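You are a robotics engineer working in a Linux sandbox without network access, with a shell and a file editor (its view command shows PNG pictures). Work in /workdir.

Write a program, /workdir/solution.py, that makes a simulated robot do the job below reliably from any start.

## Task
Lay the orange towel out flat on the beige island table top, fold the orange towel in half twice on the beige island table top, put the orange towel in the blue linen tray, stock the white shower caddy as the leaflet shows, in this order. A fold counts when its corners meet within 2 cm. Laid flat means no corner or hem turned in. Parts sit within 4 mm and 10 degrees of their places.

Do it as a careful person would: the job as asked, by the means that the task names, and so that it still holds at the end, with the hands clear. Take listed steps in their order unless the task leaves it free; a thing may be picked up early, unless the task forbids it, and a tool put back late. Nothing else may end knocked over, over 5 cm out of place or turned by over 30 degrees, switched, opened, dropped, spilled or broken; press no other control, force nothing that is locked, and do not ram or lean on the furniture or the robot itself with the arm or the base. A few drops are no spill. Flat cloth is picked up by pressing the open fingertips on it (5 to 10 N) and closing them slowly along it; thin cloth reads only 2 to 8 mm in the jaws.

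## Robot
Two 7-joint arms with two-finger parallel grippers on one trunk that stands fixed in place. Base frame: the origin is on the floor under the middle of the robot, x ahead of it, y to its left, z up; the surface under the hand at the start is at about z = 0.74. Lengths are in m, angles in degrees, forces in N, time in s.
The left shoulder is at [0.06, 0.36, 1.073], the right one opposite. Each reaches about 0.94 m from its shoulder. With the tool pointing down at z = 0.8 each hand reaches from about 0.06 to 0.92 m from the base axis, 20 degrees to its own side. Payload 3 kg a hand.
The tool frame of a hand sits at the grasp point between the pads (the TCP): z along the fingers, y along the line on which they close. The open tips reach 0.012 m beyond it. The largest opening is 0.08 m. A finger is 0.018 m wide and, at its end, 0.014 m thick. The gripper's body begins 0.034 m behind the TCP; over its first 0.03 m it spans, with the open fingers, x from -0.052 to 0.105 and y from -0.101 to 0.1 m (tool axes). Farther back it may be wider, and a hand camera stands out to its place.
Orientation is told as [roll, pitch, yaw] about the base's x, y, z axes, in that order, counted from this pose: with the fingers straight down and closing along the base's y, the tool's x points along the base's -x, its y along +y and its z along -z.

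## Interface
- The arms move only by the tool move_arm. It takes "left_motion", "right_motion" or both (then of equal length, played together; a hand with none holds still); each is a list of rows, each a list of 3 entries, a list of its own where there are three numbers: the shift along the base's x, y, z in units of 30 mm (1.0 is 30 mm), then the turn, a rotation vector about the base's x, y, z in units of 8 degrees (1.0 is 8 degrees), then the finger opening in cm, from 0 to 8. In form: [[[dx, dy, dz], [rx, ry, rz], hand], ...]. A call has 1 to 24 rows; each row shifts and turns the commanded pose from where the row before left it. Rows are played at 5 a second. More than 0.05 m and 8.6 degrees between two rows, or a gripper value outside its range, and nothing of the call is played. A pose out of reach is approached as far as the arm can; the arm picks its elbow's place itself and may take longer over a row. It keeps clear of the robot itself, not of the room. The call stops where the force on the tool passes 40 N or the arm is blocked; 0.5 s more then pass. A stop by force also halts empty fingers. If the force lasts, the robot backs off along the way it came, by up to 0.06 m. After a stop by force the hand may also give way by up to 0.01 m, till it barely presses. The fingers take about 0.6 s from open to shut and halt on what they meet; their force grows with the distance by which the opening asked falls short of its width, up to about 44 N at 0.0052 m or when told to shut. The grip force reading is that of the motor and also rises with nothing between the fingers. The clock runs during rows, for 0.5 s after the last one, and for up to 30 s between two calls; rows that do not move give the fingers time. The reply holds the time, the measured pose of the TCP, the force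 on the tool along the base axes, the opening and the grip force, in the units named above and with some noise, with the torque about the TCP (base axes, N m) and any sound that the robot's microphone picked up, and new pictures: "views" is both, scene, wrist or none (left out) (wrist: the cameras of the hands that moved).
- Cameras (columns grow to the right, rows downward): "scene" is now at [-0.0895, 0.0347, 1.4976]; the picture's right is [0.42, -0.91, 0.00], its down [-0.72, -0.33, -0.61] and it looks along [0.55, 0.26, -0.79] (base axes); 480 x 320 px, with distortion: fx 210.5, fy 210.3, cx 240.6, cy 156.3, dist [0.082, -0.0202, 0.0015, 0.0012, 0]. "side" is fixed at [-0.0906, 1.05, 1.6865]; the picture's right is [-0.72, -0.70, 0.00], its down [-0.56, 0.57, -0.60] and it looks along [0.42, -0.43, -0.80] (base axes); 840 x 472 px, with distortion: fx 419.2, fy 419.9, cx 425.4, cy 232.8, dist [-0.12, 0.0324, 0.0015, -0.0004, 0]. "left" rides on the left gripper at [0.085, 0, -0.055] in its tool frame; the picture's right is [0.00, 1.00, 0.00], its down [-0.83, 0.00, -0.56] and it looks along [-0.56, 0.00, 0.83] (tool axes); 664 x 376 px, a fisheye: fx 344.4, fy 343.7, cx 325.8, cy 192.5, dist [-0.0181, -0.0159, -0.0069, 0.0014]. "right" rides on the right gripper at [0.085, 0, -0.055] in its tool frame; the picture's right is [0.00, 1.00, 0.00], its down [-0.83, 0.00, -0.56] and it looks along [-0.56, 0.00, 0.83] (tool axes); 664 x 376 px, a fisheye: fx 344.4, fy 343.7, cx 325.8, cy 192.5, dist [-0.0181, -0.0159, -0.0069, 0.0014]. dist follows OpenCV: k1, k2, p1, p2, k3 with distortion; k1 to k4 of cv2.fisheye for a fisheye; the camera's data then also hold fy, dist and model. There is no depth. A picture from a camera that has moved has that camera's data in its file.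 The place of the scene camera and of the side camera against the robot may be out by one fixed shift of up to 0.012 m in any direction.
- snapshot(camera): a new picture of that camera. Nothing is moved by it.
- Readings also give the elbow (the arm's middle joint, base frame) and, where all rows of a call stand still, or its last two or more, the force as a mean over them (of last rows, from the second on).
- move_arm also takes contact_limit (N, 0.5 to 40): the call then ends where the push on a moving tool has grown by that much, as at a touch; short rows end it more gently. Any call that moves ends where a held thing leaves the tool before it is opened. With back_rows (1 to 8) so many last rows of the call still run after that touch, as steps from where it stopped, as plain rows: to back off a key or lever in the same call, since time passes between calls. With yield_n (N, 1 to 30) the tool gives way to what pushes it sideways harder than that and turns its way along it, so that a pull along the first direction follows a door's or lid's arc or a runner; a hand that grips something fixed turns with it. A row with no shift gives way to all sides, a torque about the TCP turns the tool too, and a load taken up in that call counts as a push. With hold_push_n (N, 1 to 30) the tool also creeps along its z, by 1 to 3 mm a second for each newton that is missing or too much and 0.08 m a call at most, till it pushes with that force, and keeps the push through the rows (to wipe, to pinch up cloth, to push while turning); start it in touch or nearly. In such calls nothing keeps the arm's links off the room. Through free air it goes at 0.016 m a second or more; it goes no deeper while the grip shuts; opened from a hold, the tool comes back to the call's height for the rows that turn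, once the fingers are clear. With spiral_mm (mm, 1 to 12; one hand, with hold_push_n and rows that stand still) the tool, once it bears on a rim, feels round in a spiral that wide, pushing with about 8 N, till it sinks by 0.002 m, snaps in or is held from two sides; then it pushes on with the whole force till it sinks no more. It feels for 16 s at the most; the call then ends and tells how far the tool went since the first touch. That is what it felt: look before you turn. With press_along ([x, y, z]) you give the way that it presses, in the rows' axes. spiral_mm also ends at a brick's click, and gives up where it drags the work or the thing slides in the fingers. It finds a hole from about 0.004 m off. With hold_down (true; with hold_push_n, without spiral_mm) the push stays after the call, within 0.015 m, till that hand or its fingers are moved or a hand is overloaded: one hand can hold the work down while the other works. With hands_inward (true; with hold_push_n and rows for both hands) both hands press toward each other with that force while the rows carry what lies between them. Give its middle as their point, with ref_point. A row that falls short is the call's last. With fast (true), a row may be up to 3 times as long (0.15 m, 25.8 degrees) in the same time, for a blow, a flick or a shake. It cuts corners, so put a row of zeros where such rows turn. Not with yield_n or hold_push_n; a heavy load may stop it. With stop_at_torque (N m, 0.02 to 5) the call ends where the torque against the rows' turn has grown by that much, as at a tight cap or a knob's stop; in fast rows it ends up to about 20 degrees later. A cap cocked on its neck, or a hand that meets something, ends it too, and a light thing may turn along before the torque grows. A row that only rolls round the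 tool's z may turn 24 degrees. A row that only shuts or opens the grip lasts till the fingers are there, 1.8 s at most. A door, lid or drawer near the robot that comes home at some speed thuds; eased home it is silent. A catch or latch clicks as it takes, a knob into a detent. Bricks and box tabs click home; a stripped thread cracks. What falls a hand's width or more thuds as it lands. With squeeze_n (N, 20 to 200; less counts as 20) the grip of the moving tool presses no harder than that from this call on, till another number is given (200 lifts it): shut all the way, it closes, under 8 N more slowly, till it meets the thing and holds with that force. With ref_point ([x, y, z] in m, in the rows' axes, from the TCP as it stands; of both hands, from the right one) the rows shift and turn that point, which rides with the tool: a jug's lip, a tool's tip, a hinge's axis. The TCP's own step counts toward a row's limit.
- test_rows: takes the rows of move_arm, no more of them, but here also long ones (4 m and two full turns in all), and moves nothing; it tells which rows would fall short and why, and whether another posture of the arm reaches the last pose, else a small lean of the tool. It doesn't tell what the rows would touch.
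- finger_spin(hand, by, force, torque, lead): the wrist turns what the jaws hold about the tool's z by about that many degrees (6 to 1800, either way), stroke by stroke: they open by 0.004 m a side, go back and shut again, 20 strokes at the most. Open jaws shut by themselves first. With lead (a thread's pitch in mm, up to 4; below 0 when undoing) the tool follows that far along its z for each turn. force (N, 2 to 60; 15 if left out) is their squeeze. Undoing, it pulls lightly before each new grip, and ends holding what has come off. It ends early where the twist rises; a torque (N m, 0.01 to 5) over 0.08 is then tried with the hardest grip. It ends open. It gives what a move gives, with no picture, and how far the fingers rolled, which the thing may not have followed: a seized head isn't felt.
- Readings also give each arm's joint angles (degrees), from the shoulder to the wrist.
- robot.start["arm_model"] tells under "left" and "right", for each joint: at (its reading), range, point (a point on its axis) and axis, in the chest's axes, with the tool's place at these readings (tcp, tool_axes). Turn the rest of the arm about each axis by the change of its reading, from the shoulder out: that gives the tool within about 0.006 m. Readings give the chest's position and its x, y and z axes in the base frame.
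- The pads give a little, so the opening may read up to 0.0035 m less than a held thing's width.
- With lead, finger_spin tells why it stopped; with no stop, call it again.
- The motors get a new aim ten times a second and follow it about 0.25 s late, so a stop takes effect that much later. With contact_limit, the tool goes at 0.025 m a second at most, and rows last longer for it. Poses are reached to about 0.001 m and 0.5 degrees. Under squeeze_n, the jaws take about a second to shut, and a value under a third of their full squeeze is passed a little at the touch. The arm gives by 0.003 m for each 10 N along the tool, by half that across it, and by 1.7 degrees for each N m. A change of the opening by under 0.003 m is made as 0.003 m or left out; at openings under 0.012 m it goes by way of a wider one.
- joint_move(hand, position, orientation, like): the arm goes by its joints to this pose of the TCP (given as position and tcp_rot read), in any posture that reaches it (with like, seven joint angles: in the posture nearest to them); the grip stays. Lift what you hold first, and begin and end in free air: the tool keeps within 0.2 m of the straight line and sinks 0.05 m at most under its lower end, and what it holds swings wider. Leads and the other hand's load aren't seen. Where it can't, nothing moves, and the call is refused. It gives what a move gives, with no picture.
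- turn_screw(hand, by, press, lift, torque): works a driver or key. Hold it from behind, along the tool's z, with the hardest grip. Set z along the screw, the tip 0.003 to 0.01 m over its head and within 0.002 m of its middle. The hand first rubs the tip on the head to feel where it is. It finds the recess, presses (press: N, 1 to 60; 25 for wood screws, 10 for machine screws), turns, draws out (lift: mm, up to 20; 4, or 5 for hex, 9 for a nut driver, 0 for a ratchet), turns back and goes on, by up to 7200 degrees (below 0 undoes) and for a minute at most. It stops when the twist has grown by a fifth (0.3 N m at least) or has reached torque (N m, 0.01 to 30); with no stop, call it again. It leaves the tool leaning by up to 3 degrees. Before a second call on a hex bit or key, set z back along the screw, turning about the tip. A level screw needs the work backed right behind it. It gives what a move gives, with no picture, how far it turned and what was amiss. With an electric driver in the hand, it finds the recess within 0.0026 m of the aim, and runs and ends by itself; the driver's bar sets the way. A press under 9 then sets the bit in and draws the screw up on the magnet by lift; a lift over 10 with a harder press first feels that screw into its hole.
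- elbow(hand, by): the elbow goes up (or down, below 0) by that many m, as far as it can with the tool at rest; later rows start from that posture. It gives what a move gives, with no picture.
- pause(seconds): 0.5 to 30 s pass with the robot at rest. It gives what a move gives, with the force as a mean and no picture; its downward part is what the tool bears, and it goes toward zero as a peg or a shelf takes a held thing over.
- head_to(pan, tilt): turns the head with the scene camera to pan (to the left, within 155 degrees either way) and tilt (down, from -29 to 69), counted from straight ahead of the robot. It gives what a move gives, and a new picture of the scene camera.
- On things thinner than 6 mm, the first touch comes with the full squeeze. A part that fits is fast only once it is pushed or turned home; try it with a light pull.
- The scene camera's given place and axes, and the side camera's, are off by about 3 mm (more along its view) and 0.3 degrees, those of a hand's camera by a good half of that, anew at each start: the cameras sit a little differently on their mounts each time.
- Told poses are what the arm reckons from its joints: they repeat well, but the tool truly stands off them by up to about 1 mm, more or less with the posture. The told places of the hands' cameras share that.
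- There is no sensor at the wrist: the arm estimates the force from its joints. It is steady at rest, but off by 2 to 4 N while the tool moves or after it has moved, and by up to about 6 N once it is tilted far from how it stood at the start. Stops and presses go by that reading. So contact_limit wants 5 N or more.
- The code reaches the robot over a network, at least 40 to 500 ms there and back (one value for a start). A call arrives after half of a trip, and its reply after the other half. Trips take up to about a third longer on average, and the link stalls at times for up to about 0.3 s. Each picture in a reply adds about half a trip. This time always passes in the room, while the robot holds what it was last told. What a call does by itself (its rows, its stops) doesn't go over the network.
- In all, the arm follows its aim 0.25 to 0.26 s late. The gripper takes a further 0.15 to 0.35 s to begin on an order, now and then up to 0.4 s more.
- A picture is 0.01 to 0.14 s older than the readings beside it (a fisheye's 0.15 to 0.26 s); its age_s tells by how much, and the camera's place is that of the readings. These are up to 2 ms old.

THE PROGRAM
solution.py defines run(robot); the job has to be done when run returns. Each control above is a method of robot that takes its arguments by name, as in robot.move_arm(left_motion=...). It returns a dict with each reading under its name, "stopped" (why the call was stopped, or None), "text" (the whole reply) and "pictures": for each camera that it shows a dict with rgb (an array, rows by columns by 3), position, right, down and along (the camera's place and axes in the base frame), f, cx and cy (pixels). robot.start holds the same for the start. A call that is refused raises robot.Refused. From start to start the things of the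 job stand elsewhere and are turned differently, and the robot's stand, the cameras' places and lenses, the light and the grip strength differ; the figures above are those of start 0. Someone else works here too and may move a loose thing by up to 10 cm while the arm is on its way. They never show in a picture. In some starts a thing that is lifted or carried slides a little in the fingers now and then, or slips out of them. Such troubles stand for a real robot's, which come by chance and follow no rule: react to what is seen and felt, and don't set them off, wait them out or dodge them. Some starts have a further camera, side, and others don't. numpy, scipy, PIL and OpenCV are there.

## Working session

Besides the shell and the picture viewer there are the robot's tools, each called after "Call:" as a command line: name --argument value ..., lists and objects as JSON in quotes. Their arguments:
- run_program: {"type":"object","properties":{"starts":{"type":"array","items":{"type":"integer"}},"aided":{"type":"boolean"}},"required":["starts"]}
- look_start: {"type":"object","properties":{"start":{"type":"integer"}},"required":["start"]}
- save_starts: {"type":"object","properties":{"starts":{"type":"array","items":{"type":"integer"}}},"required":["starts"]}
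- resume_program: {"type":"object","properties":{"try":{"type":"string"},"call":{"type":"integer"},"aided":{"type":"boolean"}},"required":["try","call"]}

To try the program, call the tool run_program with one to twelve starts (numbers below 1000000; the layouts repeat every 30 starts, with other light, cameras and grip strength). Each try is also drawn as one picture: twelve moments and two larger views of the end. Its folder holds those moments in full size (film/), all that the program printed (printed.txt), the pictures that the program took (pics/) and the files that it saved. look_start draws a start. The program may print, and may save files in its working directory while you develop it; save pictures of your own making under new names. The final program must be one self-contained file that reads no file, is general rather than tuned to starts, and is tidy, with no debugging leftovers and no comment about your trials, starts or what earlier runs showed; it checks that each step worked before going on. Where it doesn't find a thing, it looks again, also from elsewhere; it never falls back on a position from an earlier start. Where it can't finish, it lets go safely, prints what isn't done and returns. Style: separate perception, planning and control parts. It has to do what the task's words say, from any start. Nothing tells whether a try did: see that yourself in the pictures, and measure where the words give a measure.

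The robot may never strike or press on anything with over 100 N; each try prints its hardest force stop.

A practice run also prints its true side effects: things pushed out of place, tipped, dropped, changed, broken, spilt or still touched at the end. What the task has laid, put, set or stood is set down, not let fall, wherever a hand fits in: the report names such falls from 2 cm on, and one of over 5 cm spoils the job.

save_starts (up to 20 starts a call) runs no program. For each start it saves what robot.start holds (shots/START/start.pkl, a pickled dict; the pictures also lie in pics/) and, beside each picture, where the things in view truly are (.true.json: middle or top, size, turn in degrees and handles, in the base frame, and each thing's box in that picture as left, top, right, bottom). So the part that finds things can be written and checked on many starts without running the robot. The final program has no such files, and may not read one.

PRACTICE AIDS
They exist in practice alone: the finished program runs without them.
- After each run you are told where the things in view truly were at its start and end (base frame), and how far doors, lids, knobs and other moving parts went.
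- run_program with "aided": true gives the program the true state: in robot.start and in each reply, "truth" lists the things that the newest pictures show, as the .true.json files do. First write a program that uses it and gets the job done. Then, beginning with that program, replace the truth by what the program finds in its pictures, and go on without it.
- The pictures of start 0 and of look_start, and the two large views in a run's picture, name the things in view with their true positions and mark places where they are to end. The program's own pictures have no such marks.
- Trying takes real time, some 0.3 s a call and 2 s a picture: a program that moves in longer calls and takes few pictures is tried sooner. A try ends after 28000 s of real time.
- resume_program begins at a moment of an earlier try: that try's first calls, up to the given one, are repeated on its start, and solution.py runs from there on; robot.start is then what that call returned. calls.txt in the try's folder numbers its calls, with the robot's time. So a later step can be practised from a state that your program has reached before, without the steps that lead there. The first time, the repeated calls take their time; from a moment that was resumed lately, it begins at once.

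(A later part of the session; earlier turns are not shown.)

```bash
cd /workdir; grep -n -B16 "! pinch: the fingers did not get" runs/078_start1022/log.txt | grep -v "pressing_height\|has_layers" | cut -c1-330 | head -48
```

```text
504-  245 t=460 m  l: [0.5747, 0.4106, 0.823] [0.0, -4.1, -92.4] F[-0.1, 1.4, 1.0] o=0.051 j=[21, 23, -25, 132, 28, 30, -120] r: [0.567, 0.2324, 0.8237] [-0.1, -4.2, 87.4] F[-2.5, -1.4, -0.2] o=0.0505 j=[57, 60, -12, 64, 16, 54, -46] 
505-  246 t=462 m  l: [0.574, 0.4115, 0.787] [-0.1, -4.1, -92.4] F[1.2, 2.1, 0.6] o=0.051 j=[19, 29, -23, 131, 34, 27, -124] r: [0.5673, 0.2311, 0.7866] [-0.1, -3.6, 87.9] F[-1.0, -1.2, -0.9] o=0.0505 j=[56, 64, -12, 62, 16, 53, -46] 
506-  247 t=463 m {'contact_limit': 12} l: [0.5739, 0.4107, 0.7629] [-0.1, -4.1, -92.4] F[0.9, 2.0, 1.3] o=0.051 j=[17, 32, -20, 129, 36, 25, -126] r: [0.5664, 0.2322, 0.7632] [0.2, -4.1, 87.4] F[-1.6, -1.3, 2.0] o=0.0505 j=[56, 67, -11, 60, 16, 52, -46] 
507-  248 t=470 m {'hold_push_n': 18} l: [0.5763, 0.4107, 0.758] [0.4, -3.8, -92.4] F[-0.6, 3.8, 17.7] o=0.0085 j=[16, 33, -19, 129, 37, 24, -126] r: [0.5691, 0.2351, 0.7588] [-0.4, -4.7, 87.4] F[-1.1, -2.0, 18.0] o=0.0071 j=[56, 68, -11, 59, 16, 51, -46] 
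510-  249 t=472 m {'hold_push_n': 18} l: [0.5772, 0.4104, 0.7579] [0.6, -3.7, -92.2] F[2.4, 2.0, 17.3] o=0.0489 j=[16, 33, -19, 129, 37, 24, -126] r: [0.5697, 0.2349, 0.7585] [-0.2, -4.4, 87.3] F[-1.2, 0.2, 18.3] o=0.0494 j=[55, 68, -11, 58, 16, 52, -45] 
511-    TEXT the left forearm leant on something, up to 5 N
512-  250 t=473 m  l: [0.5721, 0.4101, 0.7785] [-0.5, -3.9, -92.6] F[-0.6, 2.3, -1.7] o=0.0539 j=[18, 30, -21, 130, 33, 26, -124] r: [0.5643, 0.2301, 0.776] [0.2, -4.1, 87.8] F[-0.7, -0.8, -0.4] o=0.0545 j=[56, 64, -11, 63, 16, 51, -46] 
513-  251 t=475 m {'contact_limit': 12} l: [0.5741, 0.4115, 0.7627] [-0.2, -4.3, -92.7] F[1.5, 0.8, -0.1] o=0.0539 j=[16, 32, -19, 129, 35, 25, -126] r: [0.5668, 0.231, 0.7631] [0.0, -3.6, 87.8] F[-0.6, -2.0, -0.1] o=0.0545 j=[56, 67, -11, 60, 15, 52, -46] 
514-  252 t=478 m {'hold_push_n': 21} l: [0.5774, 0.4101, 0.7579] [0.3, -4.2, -92.3] F[3.1, -0.2, 20.0] o=0.0076 j=[15, 33, -18, 128, 36, 24, -126] r: [0.5692, 0.2355, 0.7584] [-0.3, -4.3, 87.6] F[-3.2, -2.3, 22.0] o=0.0073 j=[55, 68, -10, 58, 15, 52, -45] 
517-  253 t=481 m {'hold_push_n': 18} l: [0.5768, 0.4103, 0.7576] [0.3, -4.3, -92.5] F[0.1, 0.3, 19.8] o=0.0519 j=[15, 33, -18, 129, 36, 24, -126] r: [0.569, 0.2349, 0.7587] [-0.1, -4.2, 87.5] F[-1.9, -2.3, 17.9] o=0.0524 j=[55, 68, -10, 58, 15, 52, -45] 
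518-  254 t=482 m  l: [0.5734, 0.4101, 0.7983] [-0.1, -4.4, -92.5] F[2.3, 1.7, -1.5] o=0.054 j=[18, 26, -21, 131, 31, 28, -122] r: [0.5669, 0.2319, 0.795] [0.4, -3.6, 87.4] F[-1.8, -0.3, -0.6] o=0.0545 j=[55, 63, -10, 62, 14, 54, -45] 
519:! pinch: the fingers did not get hold of the cloth
--
722-  348 t=675 m  l: [0.5712, 0.411, 0.8219] [0.0, -3.9, -92.5] F[1.5, 1.6, -0.1] o=0.0508 j=[29, 25, -33, 132, 34, 32, -124] r: [0.5638, 0.2327, 0.8228] [-0.2, -4.1, 87.5] F[-0.7, -0.7, 1.0] o=0.0508 j=[44, 59, 9, 65, -6, 53, -36] 
723-  349 t=677 m  l: [0.5723, 0.411, 0.7874] [0.0, -3.9, -92.4] F[2.5, 1.6, -0.5] o=0.0508 j=[20, 28, -23, 131, 34, 27, -124] r: [0.5637, 0.232, 0.7878] [0.1, -3.9, 87.4] F[-1.9, -0.6, -2.2] o=0.0508 j=[44, 63, 9, 63, -7, 52, -36] 
724-  350 t=678 m {'contact_limit': 12} l: [0.5719, 0.4115, 0.7634] [0.0, -3.9, -92.8] F[1.8, 2.4, -0.2] o=0.0508 j=[16, 32, -18, 130, 35, 24, -125] r: [0.5638, 0.2322, 0.7632] [0.1, -3.9, 87.4] F[-2.2, -2.0, 1.2] o=0.0508 j=[44, 66, 9, 61, -7, 50, -36] 
725-  351 t=685 m {'hold_push_n': 18} l: [0.573, 0.4108, 0.758] [0.4, -4.0, -92.6] F[2.1, 3.9, 16.0] o=0.0078 j=[15, 32, -17, 130, 36, 23, -126] r: [0.5657, 0.2359, 0.7589] [-0.4, -4.6, 87.8] F[-2.6, -2.0, 17.8] o=0.007 j=[44, 67, 9, 60, -7, 50, -36] 
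728-  352 t=687 m {'hold_push_n': 18} l: [0.5738, 0.4106, 0.7579] [0.5, -4.1, -93.0] F[2.5, 1.7, 16.9] o=0.0491 j=[14, 32, -17, 129, 35, 23, -126] r: [0.5667, 0.2351, 0.7588] [-0.6, -4.4, 87.7] F[0.4, -0.3, 17.0] o=0.0497 j=[44, 67, 9, 60, -7, 50, -36] 
729-  353 t=688 m  l: [0.5699, 0.4104, 0.7794] [-0.4, -4.1, -92.4] F[1.3, 1.5, 0.2] o=0.054 j=[16, 29, -20, 131, 32, 26, -123] r: [0.5602, 0.2303, 0.7752] [0.4, -3.8, 87.2] F[0.2, -1.3, -0.8] o=0.0538 j=[44, 64, 9, 64, -7, 51, -36] 
730-  354 t=690 m {'contact_limit': 12} l: [0.5716, 0.411, 0.763] [-0.1, -3.8, -92.5] F[1.2, 1.5, 1.6] o=0.054 j=[15, 31, -18, 130, 34, 24, -124] r: [0.5641, 0.2316, 0.7631] [0.4, -3.8, 87.2] F[-0.3, -0.3, -0.2] o=0.0538 j=[44, 66, 9, 61, -7, 51, -36] 
731-  355 t=693 m {'hold_push_n': 21} l: [0.574, 0.4108, 0.7582] [0.4, -3.9, -92.7] F[2.7, 2.4, 19.7] o=0.0091 j=[14, 32, -16, 130, 34, 23, -125] r: [0.5658, 0.236, 0.7586] [-0.5, -4.5, 87.3] F[-3.1, -2.2, 20.2] o=0.0059 j=[44, 67, 9, 60, -7, 50, -36] 
734-  356 t=696 m {'hold_push_n': 18} l: [0.5738, 0.4114, 0.7577] [0.3, -3.8, -92.6] F[3.3, 3.7, 17.8] o=0.0521 j=[14, 32, -17, 129, 34, 23, -125] r: [0.5674, 0.2353, 0.7585] [-0.1, -4.2, 87.3] F[-0.5, -3.0, 19.9] o=0.0517 j=[44, 68, 9, 58, -7, 51, -36] 
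735-  357 t=697 m  l: [0.5713, 0.4106, 0.7998] [-0.1, -3.9, -92.7] F[2.4, 0.6, -1.0] o=0.054 j=[17, 26, -20, 132, 29, 27, -121] r: [0.5642, 0.2326, 0.7947] [0.4, -3.8, 87.2] F[-2.1, -1.3, -1.3] o=0.054 j=[43, 62, 9, 63, -7, 53, -36] 
736:! pinch: the fingers did not get hold of the cloth
--
1255-  602 t=1225 m  l: [0.57, 0.411, 0.822] [0.0, -4.1, -93.0] F[1.1, -0.3, -0.1] o=0.051 j=[31, 25, -35, 132, 36, 32, -126] r: [0.5608, 0.2315, 0.8229] [0.3, -3.8, 87.1] F[-0.4, -0.9, -0.1] o=0.0505 j=[44, 58, 9, 66, -6, 54, -36] 
1256-  603 t=1226 m  l: [0.5701, 0.411, 0.7881] [0.0, -4.1, -93.0] F[-0.3, 2.6, 0.4] o=0.051 j=[20, 28, -23, 131, 34, 27, -125] r: [0.5614, 0.2309, 0.7875] [-0.2, -4.1, 87.1] F[-0.5, 0.2, -1.5] o=0.0505 j=[44, 62, 9, 65, -7, 50, -35] 
1257-  604 t=1228 m {'contact_limit': 12} l: [0.5697, 0.41, 0.7627] [0.3, -3.8, -92.6] F[0.2, 0.0, 1.5] o=0.051 j=[14, 31, -16, 131, 33, 23, -124] r: [0.5612, 0.2318, 0.7631] [-0.2, -4.1, 87.1] F[-1.2, 0.7, -1.1] o=0.0505 j=[44, 65, 8, 63, -7, 49, -36] 
1258-  605 t=1235 m {'hold_push_n': 18} l: [0.5721, 0.4099, 0.7579] [0.4, -3.6, -92.5] F[-2.2, 1.6, 18.2] o=0.0081 j=[13, 32, -16, 130, 33, 22, -124] r: [0.563, 0.2351, 0.7587] [-0.4, -4.6, 86.9] F[-1.8, -1.2, 17.2] o=0.0056 j=[44, 66, 8, 61, -7, 49, -35] 
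1261-  606 t=1237 m {'hold_push_n': 18} l: [0.5726, 0.4099, 0.7578] [0.4, -3.8, -92.5] F[-0.6, 2.7, 18.0] o=0.0491 j=[13, 32, -16, 130, 33, 22, -124] r: [0.564, 0.2344, 0.7585] [-0.2, -4.4, 86.8] F[0.0, -2.0, 18.2] o=0.0489 j=[44, 67, 8, 60, -7, 50, -36] 
1262-  607 t=1238 m  l: [0.5674, 0.4103, 0.779] [0.0, -4.1, -92.9] F[0.5, 2.0, -0.8] o=0.0542 j=[14, 28, -17, 132, 31, 24, -123] r: [0.558, 0.2293, 0.7751] [0.2, -3.6, 87.3] F[-1.6, 1.3, 0.4] o=0.0539 j=[44, 63, 9, 65, -7, 50, -36] 
1263-  608 t=1240 m {'contact_limit': 12} l: [0.5697, 0.411, 0.7633] [0.0, -4.1, -92.9] F[0.0, 2.9, 0.8] o=0.0542 j=[13, 31, -16, 131, 32, 23, -124] r: [0.5613, 0.2319, 0.7631] [0.1, -4.2, 87.4] F[-1.0, -0.5, 0.9] o=0.0539 j=[44, 65, 9, 62, -7, 50, -36] 
1264-  609 t=1243 m {'hold_push_n': 21} l: [0.5733, 0.4097, 0.7576] [0.4, -3.8, -93.1] F[0.9, 2.0, 21.4] o=0.0076 j=[12, 32, -15, 130, 32, 22, -124] r: [0.5644, 0.2358, 0.7586] [-0.3, -4.7, 87.1] F[-0.9, -0.3, 20.1] o=0.0062 j=[44, 67, 9, 60, -7, 50, -36] 
1267-  610 t=1245 m {'hold_push_n': 18} l: [0.5731, 0.4099, 0.7577] [0.3, -3.7, -93.1] F[-0.2, 2.8, 19.2] o=0.0524 j=[12, 32, -15, 130, 32, 22, -124] r: [0.5648, 0.2355, 0.7586] [-0.4, -4.7, 87.0] F[0.8, 0.0, 18.0] o=0.0515 j=[44, 67, 9, 60, -7, 50, -36] 
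1268-  611 t=1246 m  l: [0.5698, 0.4099, 0.7981] [-0.2, -3.8, -93.1] F[-0.8, 1.9, -1.6] o=0.0543 j=[15, 26, -18, 132, 27, 26, -120] r: [0.5616, 0.2328, 0.7943] [0.0, -4.2, 87.0] F[-0.5, -0.3, -0.7] o=0.0539 j=[43, 62, 9, 64, -7, 51, -35] 
1269:! pinch: the fingers did not get hold of the cloth
--
1458-  700 t=1426 m  l: [0.5754, 0.4092, 0.8232] [0.0, -3.6, -93.4] F[0.4, 1.9, -0.9] o=0.051 j=[24, 24, -28, 132, 30, 31, -122] r: [0.5651, 0.2325, 0.8227] [-0.1, -3.5, 86.8] F[-0.5, -0.6, -2.4] o=0.051 j=[44, 59, 9, 64, -7, 54, -35] 
1459-  701 t=1427 m  l: [0.5744, 0.41, 0.7878] [-0.2, -4.3, -92.9] F[1.6, 1.3, -0.5] o=0.051 j=[21, 29, -24, 130, 35, 28, -125] r: [0.5656, 0.2319, 0.7883] [-0.2, -4.1, 86.7] F[-2.1, -0.7, 0.5] o=0.051 j=[44, 63, 9, 63, -7, 51, -35] 
1460-  702 t=1429 m {'contact_limit': 12} l: [0.5749, 0.4112, 0.7625] [0.2, -4.0, -93.0] F[0.2, 2.5, 0.7] o=0.051 j=[14, 32, -17, 130, 33, 24, -125] r: [0.5646, 0.2324, 0.763] [0.2, -3.9, 86.7] F[0.3, 1.2, 0.8] o=0.051 j=[44, 66, 9, 61, -7, 51, -35] 
1461-  703 t=1436 m {'hold_push_n': 18} l: [0.5763, 0.4099, 0.7583] [0.5, -4.2, -93.2] F[-1.7, 1.7, 19.2] o=0.0078 j=[13, 32, -16, 129, 34, 23, -125] r: [0.5668, 0.2351, 0.7591] [-0.4, -4.5, 87.0] F[-0.8, 0.1, 18.0] o=0.0071 j=[44, 67, 9, 59, -7, 50, -36] 
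1464-  704 t=1438 m {'hold_push_n': 18} l: [0.577, 0.4102, 0.7579] [0.4, -4.0, -93.2] F[0.3, 3.1, 17.4] o=0.0498 j=[13, 32, -16, 129, 33, 23, -125] r: [0.5667, 0.2348, 0.759] [-0.2, -4.8, 86.9] F[-0.6, 0.1, 17.8] o=0.0496 j=[44, 67, 9, 60, -7, 50, -36] 
1465-  705 t=1439 m  l: [0.573, 0.41, 0.7795] [-0.2, -3.7, -93.2] F[-0.2, 3.0, -1.5] o=0.0538 j=[15, 29, -18, 131, 30, 25, -122] r: [0.5624, 0.2303, 0.7771] [0.3, -3.3, 86.9] F[-0.1, 1.0, -0.7] o=0.0536 j=[44, 64, 9, 62, -7, 52, -35] 
1466-  706 t=1440 m {'contact_limit': 12} l: [0.5752, 0.4107, 0.7627] [0.1, -4.2, -93.3] F[-1.5, 2.4, -0.7] o=0.0538 j=[13, 31, -16, 130, 32, 24, -124] r: [0.566, 0.2324, 0.7634] [0.2, -4.0, 86.9] F[-1.6, -0.4, 0.9] o=0.0536 j=[44, 66, 9, 60, -7, 51, -36] 
1467-  707 t=1444 m {'hold_push_n': 21} l: [0.5779, 0.4105, 0.7574] [0.5, -4.0, -92.9] F[-1.0, 1.7, 22.1] o=0.0077 j=[12, 32, -15, 129, 33, 23, -124] r: [0.5682, 0.2364, 0.7587] [-0.4, -4.8, 86.7] F[-1.8, -0.6, 20.3] o=0.0069 j=[44, 68, 9, 59, -7, 50, -35] 
1470-  708 t=1446 m {'hold_push_n': 18} l: [0.5773, 0.4105, 0.7578] [0.5, -4.1, -93.2] F[-0.6, 1.8, 18.6] o=0.0518 j=[12, 32, -15, 129, 33, 23, -124] r: [0.5686, 0.2361, 0.7587] [-0.3, -4.5, 86.7] F[0.6, 0.2, 18.4] o=0.0524 j=[44, 68, 9, 58, -7, 50, -35] 
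1471-  709 t=1447 m  l: [0.5743, 0.4095, 0.7987] [0.1, -4.3, -93.2] F[-0.8, 0.6, -1.5] o=0.0538 j=[15, 26, -18, 132, 28, 27, -121] r: [0.5658, 0.2333, 0.7947] [0.1, -3.9, 86.7] F[-0.8, -0.1, 0.3] o=0.054 j=[43, 63, 9, 62, -7, 52, -35] 
1472:! pinch: the fingers did not get hold of the cloth
```

```bash
cd /workdir; ls; grep -n "CREASES\|PINCHES\|PATIENCE\|OVERHANG\|overhang" src/*.py | head -50; grep -n "def along_crease" -A40 src/c_plan.py
```

```text
__pycache__
dev
mk.sh
mr.sh
pics
runs
shots
solution.py
src
start0
tmp
src/b_see.py:219:def overhang(view, stack):
src/e_towel.py:4:    PATIENCE = 2200  # s on the clock, after which no fresh start is made
src/e_towel.py:8:    PINCHES = {1: (0.055, 8), 2: (0.051, 18)}  # by layers: the opening and the push in N
src/e_towel.py:10:    CREASES = {1: (0.001, 0.25), 2: (0.001, 0.0)}  # by layers: the shift and turn that allow for the cloth's thickness
src/e_towel.py:60:        arms, hands, (opening, push) = self.arms, list(poses), self.GENTLE if gently else self.PINCHES[layers]
src/e_towel.py:158:                if self.arms.reading["time"] > self.PATIENCE:
src/e_towel.py:311:        shift, skew = self.CREASES[layers]
src/e_towel.py:342:        if corners and not 0.0047 < overhang(outline.view, sheet) < 0.0147:
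82:def along_crease(middle, gap, pitch=0.0, yaw=0.0):
83-    """Poses of both hands on a crease, their fingers pitched toward the robot as far as both arms allow."""
84-    line = toward(yaw + 90)
85-
86-    def poses(option):
87-        return {hand: (middle - line * side * gap / 2, turn(line * option[0]) @ tool(yaw + 90 * side, -lean))
88-                for (hand, side), lean in zip(INWARD.items(), option[1:])}
89-
90-    def cost(option):
91-        return abs(option[0] - pitch) + 0.7 * sum(option[1:]) + 3000 * sum(strain(*each) for each in poses(option).items())
92-
93-    return poses(min(itertools.product(np.arange(-20, 56, 5), (4, 9, 15), (4, 9, 15)), key=cost))
94-
95-
96-def viewpoint(hand, target, yaw, distance, slant=0.0):
97-    """A pose whose camera has the target in the clear part of its picture, seen as steeply as reach allows."""
98-    def pose(angle):
99-        rotation = tool(yaw, SIGHT_ANGLE - angle)
100-        return target - rotation @ (turn(-SIGHT_ANGLE * Y) @ Z * distance + CAMERA_PLACE), rotation
101-
102-    return min(map(pose, np.arange(slant, slant + 45, 3)), key=lambda either: strain(hand, either))
103-
104-
105-def rows_between(hand, start, end, count):
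106-    """So many poses from after start up to end; the wrist goes the way round that it can."""
107-    (lean0, yaw0), (lean1, yaw1) = lean_and_yaw(hand, start), lean_and_yaw(hand, end)
108-    return [(start[0] + (end[0] - start[0]) * share, turn(lean0 + (lean1 - lean0) * share) @ tool(yaw0 + (yaw1 - yaw0) * share))
109-            for share in np.arange(1, count + 1) / count]
110-
111-
112-def rows_needed(hand, start, end, step, angle_step):
113-    """How many rows it takes to keep each within the step and the angle step."""
114-    poses = [start, *rows_between(hand, start, end, 6)]
115-    angle = 6 * max(norm(turn_between(a[1], b[1])) for a, b in zip(poses, poses[1:]))
116-    return max(1, int(np.ceil(max(norm(end[0] - start[0]) / step, angle / angle_step))))
117-
118-
119-class Table:
120-    """Where the work goes on: the front edge, the tray, and the free lane for the towel to the tray's left."""
121-
122-    def __init__(self, edge, tray):
```

```bash
cd /workdir; cat src/e_towel.py
```

```text
class TowelWork:
    """Laying the towel flat, folding it and putting it in the tray."""

    PATIENCE = 2200  # s on the clock, after which no fresh start is made
    LAYER = 0.004
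    GRIP_ASIDE = -0.025  # the folded stack is held nearer to its open side, so that its corners are held too
    TRAIL_SKEW = -6  # held off its middle, it trails askew by this much
    PINCHES = {1: (0.055, 8), 2: (0.051, 18)}  # by layers: the opening and the push in N
    GENTLE = (0.048, 5)  # takes only the top layer of several
    CREASES = {1: (0.001, 0.25), 2: (0.001, 0.0)}  # by layers: the shift and turn that allow for the cloth's thickness

    def __init__(self, arms, table):
        self.arms, self.table, self.spot = arms, table, table.spot
        self.tried = []  # where the towel has been picked up before

    def do(self):
        """Lay the towel flat, fold it twice and put it in the tray; where a step fails, begin again."""
        for attempt in range(12):
            sheet = self.lay_flat(folded=attempt > 0)
            try:
                half = self.turn_quarter(self.fold(sheet, layers=1, aside=0.0))
                return self.put_in_tray(self.fold(half, layers=2, aside=-0.015))
            except Trouble as trouble:
                print(f"Beginning again with the towel: {trouble}")
        self.gather()
        raise Trouble("the towel could not be folded and put in the tray")

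    # ---- Small skills --------------------------------------------------------------------------------

    def look(self, near, distance=0.48, z=TABLE_Z + 0.004):
        """The towel's outline from above, by the hand that gets the steeper view."""
        arms = self.arms
        for hand in INWARD:
            if arms.is_wound(hand):
                arms.unwind(hand, self.table.rest(hand))
        for _ in range(3):
            poses = {hand: viewpoint(hand, at_height(near, z), 90 * side, distance) for hand, side in INWARD.items()}
            handicap = {LEFT: float(near[1] < self.table.lane - 0.12), RIGHT: 0.1}
            hand = min(poses, key=lambda either: INWARD[either] * poses[either][1][1, 2] + handicap[either])
            if norm((arms.place(OTHER[hand]) - poses[hand][0])[:2]) < 0.25:
                arms.travel({OTHER[hand]: self.table.rest(OTHER[hand])}, grip=OPEN, within=0.1)
            arms.travel({hand: poses[hand], OTHER[hand]: self.table.rest(OTHER[hand])}, grip=OPEN, within=0.1)
            outline = Outline(arms.look(hand), "orange", z)
            if not outline.hidden.any() or norm((outline.middle - near)[:2]) < 0.04:
                break
            near = outline.middle
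        return outline

    def find(self):
        """The towel's outline, wherever on the table it lies."""
        for near in (self.spot(0.24, 0.02, 0), self.table.tray.middle, self.spot(0.2, 0.3, 0), self.spot(0.5, -0.1, 0)):
            try:
                return self.look(near)
            except Trouble as trouble:
                print(f"Looking for the towel elsewhere: {trouble}")
        raise Trouble("the towel is not to be seen")

    def pinch(self, poses, layers=1, gently=False):
        """Press the open fingertips on the cloth and close them along it, till they hold all its layers."""
        arms, hands, (opening, push) = self.arms, list(poses), self.GENTLE if gently else self.PINCHES[layers]
        poses = {hand: (at_height(place, self.pressing_height(layers)), rotation) for hand, (place, rotation) in poses.items()}
        arms.travel({hand: raised(pose, 0.06) for hand, pose in poses.items()}, height=0.88, grip=opening, within=0.012)
        for attempt in range(4 - layers):
            arms.move({hand: raised(pose, 0.025) for hand, pose in poses.items()}, grip=opening, within=0.015)
            arms.move(poses, contact_limit=12)
            jolted = arms.fingers(hands, [opening] * (2 + layers) + [SHUT] * 2, hold_push_n=push + 3 * attempt)
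            if jolted and layers == 1:  # the fingertips straddle the cloth and bear on the bare table
                arms.move({hand: raised(arms.pose(hand), 0.0015) for hand in hands}, grip=opening)
                jolted = arms.fingers(hands, [SHUT] * 2)
            if not jolted and self.has_layers(hands, layers, 0.0012 if layers == 1 else 0.0004 - 0.0014 * attempt):
                return
            arms.fingers(hands, [SHUT, opening, opening], hold_push_n=push)
            opening += 0.003
        arms.move({hand: raised(arms.pose(hand), 0.05) for hand in hands})
        raise Trouble("the fingers did not get hold of the cloth")

    def pressing_height(self, layers):
        return TABLE_Z + 0.0135 + layers * 0.0046

    def has_layers(self, hands, layers, slack):
        """Whether the hands hold cloth, the right one all layers; under the left one a crease joins them."""
        return all(self.arms.opening(hand) > (layers if hand == RIGHT else 1) * self.LAYER - max(slack, 0.0012 * (hand == LEFT))
                   for hand in hands)

    def check_layers(self, hands, layers):
        if not self.has_layers(hands, layers, 0.0018):
            raise Trouble("a layer of the towel slipped out of the fingers")

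    def pinch_corner(self, hand, corner, gently=False):
        """Pinch a corner, turned from its bisector as far as it takes to keep clear of the other hand."""
        for change in (0, 20, -20, 40, -40):
            grasp = corner_grasp(hand, corner, change)
            way_down = [raised(grasp, height) for height in (0.16, 0.13, 0.1, 0.07, 0.04, 0.01)]
            if self.table.has_room(grasp) and self.arms.reaches(hand, way_down):
                return self.pinch({hand: grasp}, gently=gently)
        raise Trouble(f"the {hand} hand cannot get at the corner")

    def release(self, hands, openings=(0.04,)):
        self.arms.fingers(hands, openings)
        self.arms.move({hand: raised(self.arms.pose(hand), 0.08) for hand in hands}, within=0.05)

    def stretch(self, goal, expected):
        """Move the hands apart till the cloth is taut, doubting a stop short of the expected distance; returns the distance."""
        for _ in range(2):
            self.arms.move(goal, contact_limit=5, within=0.05)
            if self.arms.gap() > expected:
                break
        return self.arms.gap()

    def slide(self, start, end, yaw, turn_by=0.0, layers=1):
        """Press the open fingertips on the cloth and take it along over the table."""
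        arms = self.arms
        start, end = (at_height(place, self.pressing_height(layers)) for place in (start, end))
        hand = min(INWARD, key=lambda either: strain(either, (end, tool())) + 0.01 * (either == RIGHT))
        yaw = min(yaw, yaw - 180, yaw + 180, key=lambda either: abs(either + turn_by / 2 - middle_yaw(hand, end)))
        first = (start, tool(yaw) if turn_by else pressing(hand, end, yaw, 0)[1])
        arms.travel({hand: raised(first, 0.06), OTHER[hand]: self.table.rest(OTHER[hand])}, height=0.88, grip=OPEN)
        arms.follow(hand, raised(first, 0.012), first)
        arms.fingers([hand], [OPEN] * 3, hold_push_n=7)
        arms.follow(hand, (at_height(end, arms.place(hand)[2]), turn(turn_by * Z) @ first[1]), step=0.01, hold_push_n=7)
        arms.follow(hand, raised(arms.pose(hand), 0.08), within=0.05)

    def gather(self):
        """Lay whatever cloth the hands hold down in the lane, and let go."""
        arms = self.arms
        hands = [hand for hand in INWARD if arms.holds(hand)][:1 if arms.gap() < 0.19 else 2]
        for hand in INWARD:
            if hand not in hands:
                arms.fingers([hand], [OPEN])
                arms.unwind(hand, self.table.rest(hand))
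        if any(arms.place(hand)[2] > TABLE_Z + 0.04 for hand in hands):
            def goal(ahead, z):
                middle = self.spot(ahead, 0, z)
                return apart(middle, 0.2) if len(hands) == 2 else {hands[0]: eased(hands[0], middle, 90 * INWARD[hands[0]])}

            arms.move({hand: raised(arms.pose(hand), max(0.0, 1.0 - arms.place(hand)[2])) for hand in hands},
                      goal(0.25, 1.25), goal(0.3, 1.15), goal(0.12, 0.80), within=0.1)
        if hands:
            self.release(hands)

    # ---- Laying it flat ------------------------------------------------------------------------------

    def lay_flat(self, folded):
        """Draw the towel up over the table's edge by a short hem till it lies flat; returns its rectangle.

        Where it comes out with a far corner tucked in, it is taken by its near hem and trailed toward
        the robot, which lays out the far hem, clean and ready to be drawn once more.
        """
        outline = None
        for attempt in range(25):
            try:
                if not outline:
                    self.gather()
                    outline = self.find()
                sheet, near_hem = flat_sheet(outline), short_hem(outline, 0, self.table)
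                if sheet:
                    return sheet
                if self.arms.reading["time"] > self.PATIENCE:
                    break
                if near_hem and outline.area > 0.65 * TOWEL_LENGTH * TOWEL_WIDTH:
                    self.take_corners(near_hem, -45)
                    self.take_corners(self.lay_toward_robot(), 45)
                    self.draw_over_edge(45)
                else:
                    self.take_short_hem(self.take_diagonal(self.take_hold(outline, folded and attempt == 0)))
                    self.draw_over_edge((45, 0))
                outline = self.pull_in()
            except Trouble as trouble:
                print(f"Laying the towel flat, once more: {trouble}")
                outline = None
        self.gather()
        raise Trouble("the towel could not be laid flat")

    def take_hold(self, outline, folded):
        """Pinch the towel by a corner with one hand; returns that hand."""
        top = folded and top_corner(outline, self.table)
        holder, corner = (RIGHT, top) if top else first_hold(outline, self.table, self.tried[-3:])
        self.tried.append(corner.tip)
        self.arms.travel({OTHER[holder]: self.table.rest(OTHER[holder])})
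        self.pinch_corner(holder, corner, gently=bool(top))
        return holder

    def take_diagonal(self, holder):
        """Pass the towel from hand to hand by its lowest corner, till they hold a diagonal; returns its length."""
        arms = self.arms
        for _ in range(4):
            length = self.take_lowest_corner(holder)
            arms.move({hand: raised(arms.pose(hand), 0.04 if hand == holder else 0.12) for hand in INWARD}, within=0.1)
            if length > 0.48:
                return length
            if arms.gap() > 0.17:
                arms.move(apart(self.spot(0.16, -0.05 * INWARD[holder], 1.27), 0.2), within=0.05)
            arms.fingers([holder], [OPEN] * 2)
            arms.follow(holder, (arms.place(holder) - Y * INWARD[holder] * 0.06, arms.pose(holder)[1]), self.table.rest(holder), within=0.1)
            holder = OTHER[holder]
        raise Trouble("the towel does not come to hang by a corner")

    def take_lowest_corner(self, holder):
        """Trail the hanging towel's end on the table and pinch it; returns how far down it hung."""
        arms, spot, taker, away = self.arms, self.spot, OTHER[holder], -INWARD[holder]
        yaw, aside = -90 * away, min(-0.015 - 0.095 * away, SHOULDERS[LEFT][1] - self.table.lane)
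        if arms.place(holder)[2] < 1.0:
            arms.follow(holder, raised(arms.pose(holder), 0.06))
        arms.move({holder: eased(holder, spot(0.2, -0.03, max(1.0, arms.place(holder)[2])), lean_and_yaw(holder, arms.pose(holder))[1]),
                   taker: arms.pose(taker)},
                  {holder: eased(holder, spot(0.16, aside, 1.33), yaw), taker: viewpoint(taker, spot(0.16, aside, 0.92), -yaw, 0.42, 75)},
                  within=0.06)
        arms.wait(holder, 4)
        length = hanging_length(arms.look(taker), arms.place(holder))
        held = spot(0.16, aside + (0.16 + 0.38 * length) * away, TABLE_Z + max(0.12, length - 0.18))
        arms.follow(holder, eased(holder, spot(0.16, aside, TABLE_Z + length + 0.03), yaw), eased(holder, held, yaw), step=0.03)
        view = arms.look_from(taker, viewpoint(taker, spot(0.16, aside + 0.06 * away, TABLE_Z), -yaw, 0.31, 20))
        tails = [corner for corner in Outline(view, "orange", TABLE_Z + 0.005).corners()
                 if (held - corner.tip)[1] * away > 0.08 and self.table.is_free(corner.tip)]
        if not tails:
            raise Trouble("the trailing corner does not show")
        self.pinch_corner(taker, min(tails, key=lambda corner: corner.tip[1] * away + 0.0008 * corner.flaw))
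        return length

    def take_short_hem(self, length):
        """Lay the stretched diagonal down so that the free corners spread out, and take the one next to the right hand's."""
        arms, spot = self.arms, self.spot

        def diagonal(ahead, z, size, aside=-0.27, yaw=90):
            end = spot(ahead, aside, z)
            return {RIGHT: eased(RIGHT, end, yaw), LEFT: eased(LEFT, end + turn(20 * X) @ Y * size, -90)}

        arms.move(diagonal(0.30, 1.03, length - 0.08, -0.25))
        size = self.stretch(diagonal(0.30, 1.02, length + 0.06, -0.32), 0.49) - 0.02
        if size < 0.45:
            raise Trouble("the hands do not hold the two ends of a diagonal")
        arms.move(diagonal(0.39, 0.97, size), diagonal(0.38, 0.92, size), diagonal(0.28, 0.81, size),
                  diagonal(0.15, 0.80, size, yaw=60), step=0.03, within=0.05)
        held = arms.place(RIGHT)
        arms.follow(LEFT, eased(LEFT, spot(0.12, 0.18, 0.90), -90), eased(LEFT, spot(0.10, 0.15, 0.84), -90))
        self.release([LEFT], [0.06])
        view = arms.look_from(LEFT, viewpoint(LEFT, spot(0.27, -0.05, TABLE_Z), -90, 0.34, 20), grip=OPEN)
        flaps = [corner for corner in Outline(view, "orange", TABLE_Z + 0.004).corners() if self.table.is_free(corner.tip)
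                 and corner.tip[0] > held[0] + 0.07 and abs(norm((corner.tip - held)[:2]) - 0.25) < 0.055]
        if not flaps:
            raise Trouble("the corner next to the held one does not show")
        self.pinch_corner(LEFT, max(flaps, key=lambda corner: corner.tip[0] - 0.002 * corner.flaw))
        arms.move({LEFT: raised(arms.pose(LEFT), 0.05), RIGHT: (held + Z * 0.05, turn(12 * X) @ arms.pose(RIGHT)[1])},
                  apart(spot(0.22, -0.14, 0.95), 0.22, 25), apart(spot(0.2, -0.09, 1.1), 0.19, 30), within=0.05)

    def take_corners(self, hem, splay):
        arms = self.arms
        self.pinch({hand: corner_grasp(hand, corner) for hand, corner in hem.items()})
        arms.move({hand: raised(arms.pose(hand), 0.05) for hand in hem},
                  apart(self.spot(0.18, 0, 1.0), arms.gap() - 0.02, splay), within=0.05)

    def hang(self, splay):
        """Let the towel hang from the hem between the hands, and pull that hem taut; returns the hands' distance."""
        self.arms.move(apart(self.spot(0.18, 0, 1.27), 0.19, splay), within=0.05)
        self.arms.wait(LEFT, 3)
        gap = self.stretch(apart(self.spot(0.18, 0, 1.27), 0.32, splay), 0.2) - 0.006
        if gap > 0.29:
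            raise Trouble("the hands do not hold the two ends of a short hem")
        return gap

    def lay_toward_robot(self):
        """Trail the free hem over the table, so that it lies straight and in reach of both hands; returns its corners."""
        splay = -30
        gap = self.hang(splay)
        self.arms.move(apart(self.spot(0.42, 0, 1.23), gap, splay), within=0.1)
        self.arms.move(*(apart(self.spot(ahead, 0, z), gap, splay) for ahead, z in
                         ((0.34, 1.185), (0.12, 1.12), (0.04, 1.0), (0.03, 0.88), (0.06, 0.79))), step=0.03, within=0.05)
        self.release(list(INWARD))
        hem = short_hem(self.look(self.spot(0.16, 0, 0)), 180, self.table)
        if not hem:
            raise Trouble("the far hem does not lie straight")
        return hem

    def draw_over_edge(self, splay):
        """Hang the towel before the table and draw it up over the front edge, which smooths it."""
        arms, spot, gap = self.arms, self.spot, self.hang(splay)
        arms.move(apart(spot(-0.04, 0, 1.27), gap, splay), step=0.03)
        arms.wait(LEFT, 3)
        farthest = max(ahead for ahead in np.arange(0.2, 0.44, 0.01)
                       if all(pose[1][2, 2] < -0.99 for pose in apart(spot(ahead, 0, 0.765), gap, splay).values()))
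        arc = [spot(radius * np.cos(np.radians(angle)), 0, TABLE_Z + radius * np.sin(np.radians(angle)))
               for angle, radius in ((95, 0.32), (70, 0.29), (45, 0.28), (22, 0.28))]
        arms.move(*(apart(middle, gap, splay) for middle in (*arc, spot(farthest - 0.03, 0, 0.78), spot(farthest, 0, 0.76))), step=0.03)
        arms.fingers(list(INWARD), [SHUT] * 2, hold_push_n=4)
        arms.move({hand: (arms.place(hand) - Y * side * 0.004, arms.pose(hand)[1]) for hand, side in INWARD.items()},
                  grip=0.055, step=0.002, hold_push_n=4)
        self.release(list(INWARD), [0.055])

    def pull_in(self):
        """Slide the towel on till none of it hangs over the front edge; returns its outline."""
        edge, lane = self.table.edge, self.table.lane
        reach = max(x for x in np.arange(0.4, 1.0, 0.01) for hand in INWARD
                    if not strain(hand, (np.array([x, lane, 0.755]), tool(0, -20))))
        for _ in range(4):
            outline = self.look(self.spot(0.24, 0, 0))
            far = np.percentile(outline.points[:, 0], 88)
            if outline.points[:, 0].min() > edge or far > edge + TOWEL_LENGTH + 0.03:
                break
            shift = max(0.012, edge + TOWEL_LENGTH + 0.012 - far)
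            x = min(far - 0.05, reach - shift)
            across = outline.points[np.abs(outline.points[:, 0] - x) < 0.02, 1]
            self.slide(np.array([x, (across.min() + across.max()) / 2, 0]), np.array([x + shift, lane, 0]), 0)
        return outline

    # ---- Folding it ----------------------------------------------------------------------------------

    def fold(self, sheet, layers, aside):
        """Pinch up the middle line, let both halves hang before the table and draw them up over its edge."""
        arms, spot, hands = self.arms, self.spot, list(INWARD)
        half, gap = sheet.size[0] / 2, max(0.178, sheet.size[1] - 0.056)
        shift, skew = self.CREASES[layers]
        middle, yaw = sheet.middle - toward(sheet.yaw) * shift, sheet.yaw + skew
        self.pinch(along_crease(at_height(middle, 0.76), gap, yaw=yaw), layers)
        gap = arms.gap() - 0.001
        top, low, pitch = TABLE_Z + half + 0.04, 0.828, 50

        def crease(ahead, z, angle):
            return along_crease(spot(ahead, aside, z), gap, angle)

        arms.move(along_crease(at_height(middle, 0.85), gap, yaw=yaw), crease(middle[0] - self.table.edge, top, 0),
                  crease(0.07, top, 30), step=0.03)
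        self.check_layers(hands, layers)
        arms.move(crease(-0.03, top, pitch), crease(-0.03, low + 0.01, pitch), step=0.035)
        arms.move(*(crease(ahead, low, pitch) for ahead in np.linspace(0.015, half + 0.02, 4)), step=0.02)
        self.check_layers(hands, layers)
        arms.move(crease(half + 0.06, 0.785, 20), crease(half + 0.085, 0.768 + 0.004 * layers, 10), step=0.03)
        arms.fingers(hands, [0.03])
        ahead = half + (0.125 if layers == 1 else 0.085)
        arms.move(crease(ahead, 0.775 + 0.004 * layers, 10), crease(ahead, 0.86, 10), step=0.02, within=0.05)
        size = (half + 0.0125 * (layers - 1), sheet.size[1] + 0.003)
        return self.measure(spot(half / 2 + 0.085, aside, 0), size, 2 * layers, corners=layers == 2)

    def turn_quarter(self, sheet):
        """Turn the once folded towel so that its hems point to the tray."""
        place = self.spot(0.24, 0.02, 0)
        self.slide(sheet.middle, place, sheet.yaw - 90, 96 - sheet.yaw, layers=2)
        return self.measure(place, (TOWEL_WIDTH - 0.005, TOWEL_LENGTH / 2 + 0.002), layers=2)

    def measure(self, near, size, layers, slack=0.008, corners=False):
        outline = self.look(near, 0.38, TABLE_Z + self.LAYER * (layers / 2 + 0.5))
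        sheet = folded_sheet(outline, np.array(size), slack, 0.0125 if layers == 2 else 0.025)
        if corners and not 0.0047 < overhang(outline.view, sheet) < 0.0147:
            raise Trouble("the four corners lie too far apart")
        return sheet

    # ---- Putting it away -----------------------------------------------------------------------------

    def put_in_tray(self, stack):
        """Take the stack by the end at which its corners meet, and trail it into the tray lengthwise."""
        arms, place = self.arms, stack.middle + Y * 0.06
        self.slide(stack.middle, place, 90, layers=4)
        arms.travel({LEFT: self.table.rest(LEFT)})
        tray = survey_table(arms, [self.table.tray.middle[:2]]).tray
        toe, outward = self.take_end(self.measure(place, stack.size, layers=4))
        width, way = arms.opening(RIGHT), tray.yaw + self.TRAIL_SKEW

        def in_tray(ahead, z, opening=width):
            return by_toe(at_height(tray.middle + toward(way) * ahead + toward(way + 90) * self.GRIP_ASIDE, z), way, 0, opening)

        arms.follow(RIGHT, *(by_toe(at_height(toe - toward(outward) * back, z), outward, 18, width)
                             for back, z in ((0, 0.79), (0.02, 0.87), (0.02, 0.95), (0, 1.0))), step=0.025, within=0.05)
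        arms.follow(RIGHT, in_tray(-0.13, 1.0), step=0.03)
        arms.wait(RIGHT, 3)
        self.check_layers([RIGHT], 3.5)
        arms.follow(RIGHT, *(in_tray(ahead, z) for ahead, z in ((-0.13, 0.96), (-0.12, 0.935), (-0.06, 0.89), (0.0, 0.83),
                                                               (0.035, 0.79), (0.05, 0.767))), step=0.015)
        openings = np.linspace(0.02, OPEN, 7)  # the rear fingertip stands still, so that the end unrolls
        arms.grip_along(RIGHT, [in_tray(0.05, 0.767, opening) for opening in openings], list(openings))
        self.release([RIGHT], [OPEN])
        stack = self.measure(tray.middle, stack.size[::-1], layers=6, slack=0.012)
        if Solid(tray.middle, (*TRAY_SIZE / 2, 1), tray.rotation).distance(stack.corners).max() > 0:
            raise Trouble("the towel hangs over the tray's rim")

    def take_end(self, stack):
        """Hold the stack down with one fingertip and sweep its end up against it with the other; returns where and which way."""
        arms = self.arms
        toe = at_height(stack.middle + stack.rotation @ (self.GRIP_ASIDE, 0.068 - stack.size[1] / 2, 0), TABLE_Z + 0.017)
        outward = stack.yaw - 90
        first = by_toe(toe, outward, 10, OPEN)
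        arms.travel({LEFT: self.table.rest(LEFT)})
        arms.travel({RIGHT: raised(first, 0.05)}, height=0.88, grip=OPEN, within=0.012)
        arms.follow(RIGHT, raised(first, 0.015))
        arms.follow(RIGHT, first, contact_limit=12)
        arms.fingers([RIGHT], [OPEN] * 4, hold_push_n=10)
        toe = toe + arms.place(RIGHT) - first[0]
        for _ in range(4):
            openings = [*np.arange(0.018, arms.opening(RIGHT) - 0.002, 0.00443)[::-1], 0.018]
            sweep = [by_toe(toe, outward, np.interp(opening, (0.035, OPEN), (18, 10)), opening) for opening in openings]
            if not arms.grip_along(RIGHT, sweep + sweep[-1:], [*openings[:-1], SHUT, SHUT], hold_push_n=10):
                break
        if arms.opening(RIGHT) > 0.025 or not self.has_layers([RIGHT], 4, 0.0025):
            raise Trouble("the fingers did not get hold of all the layers")
        return toe, outward
```

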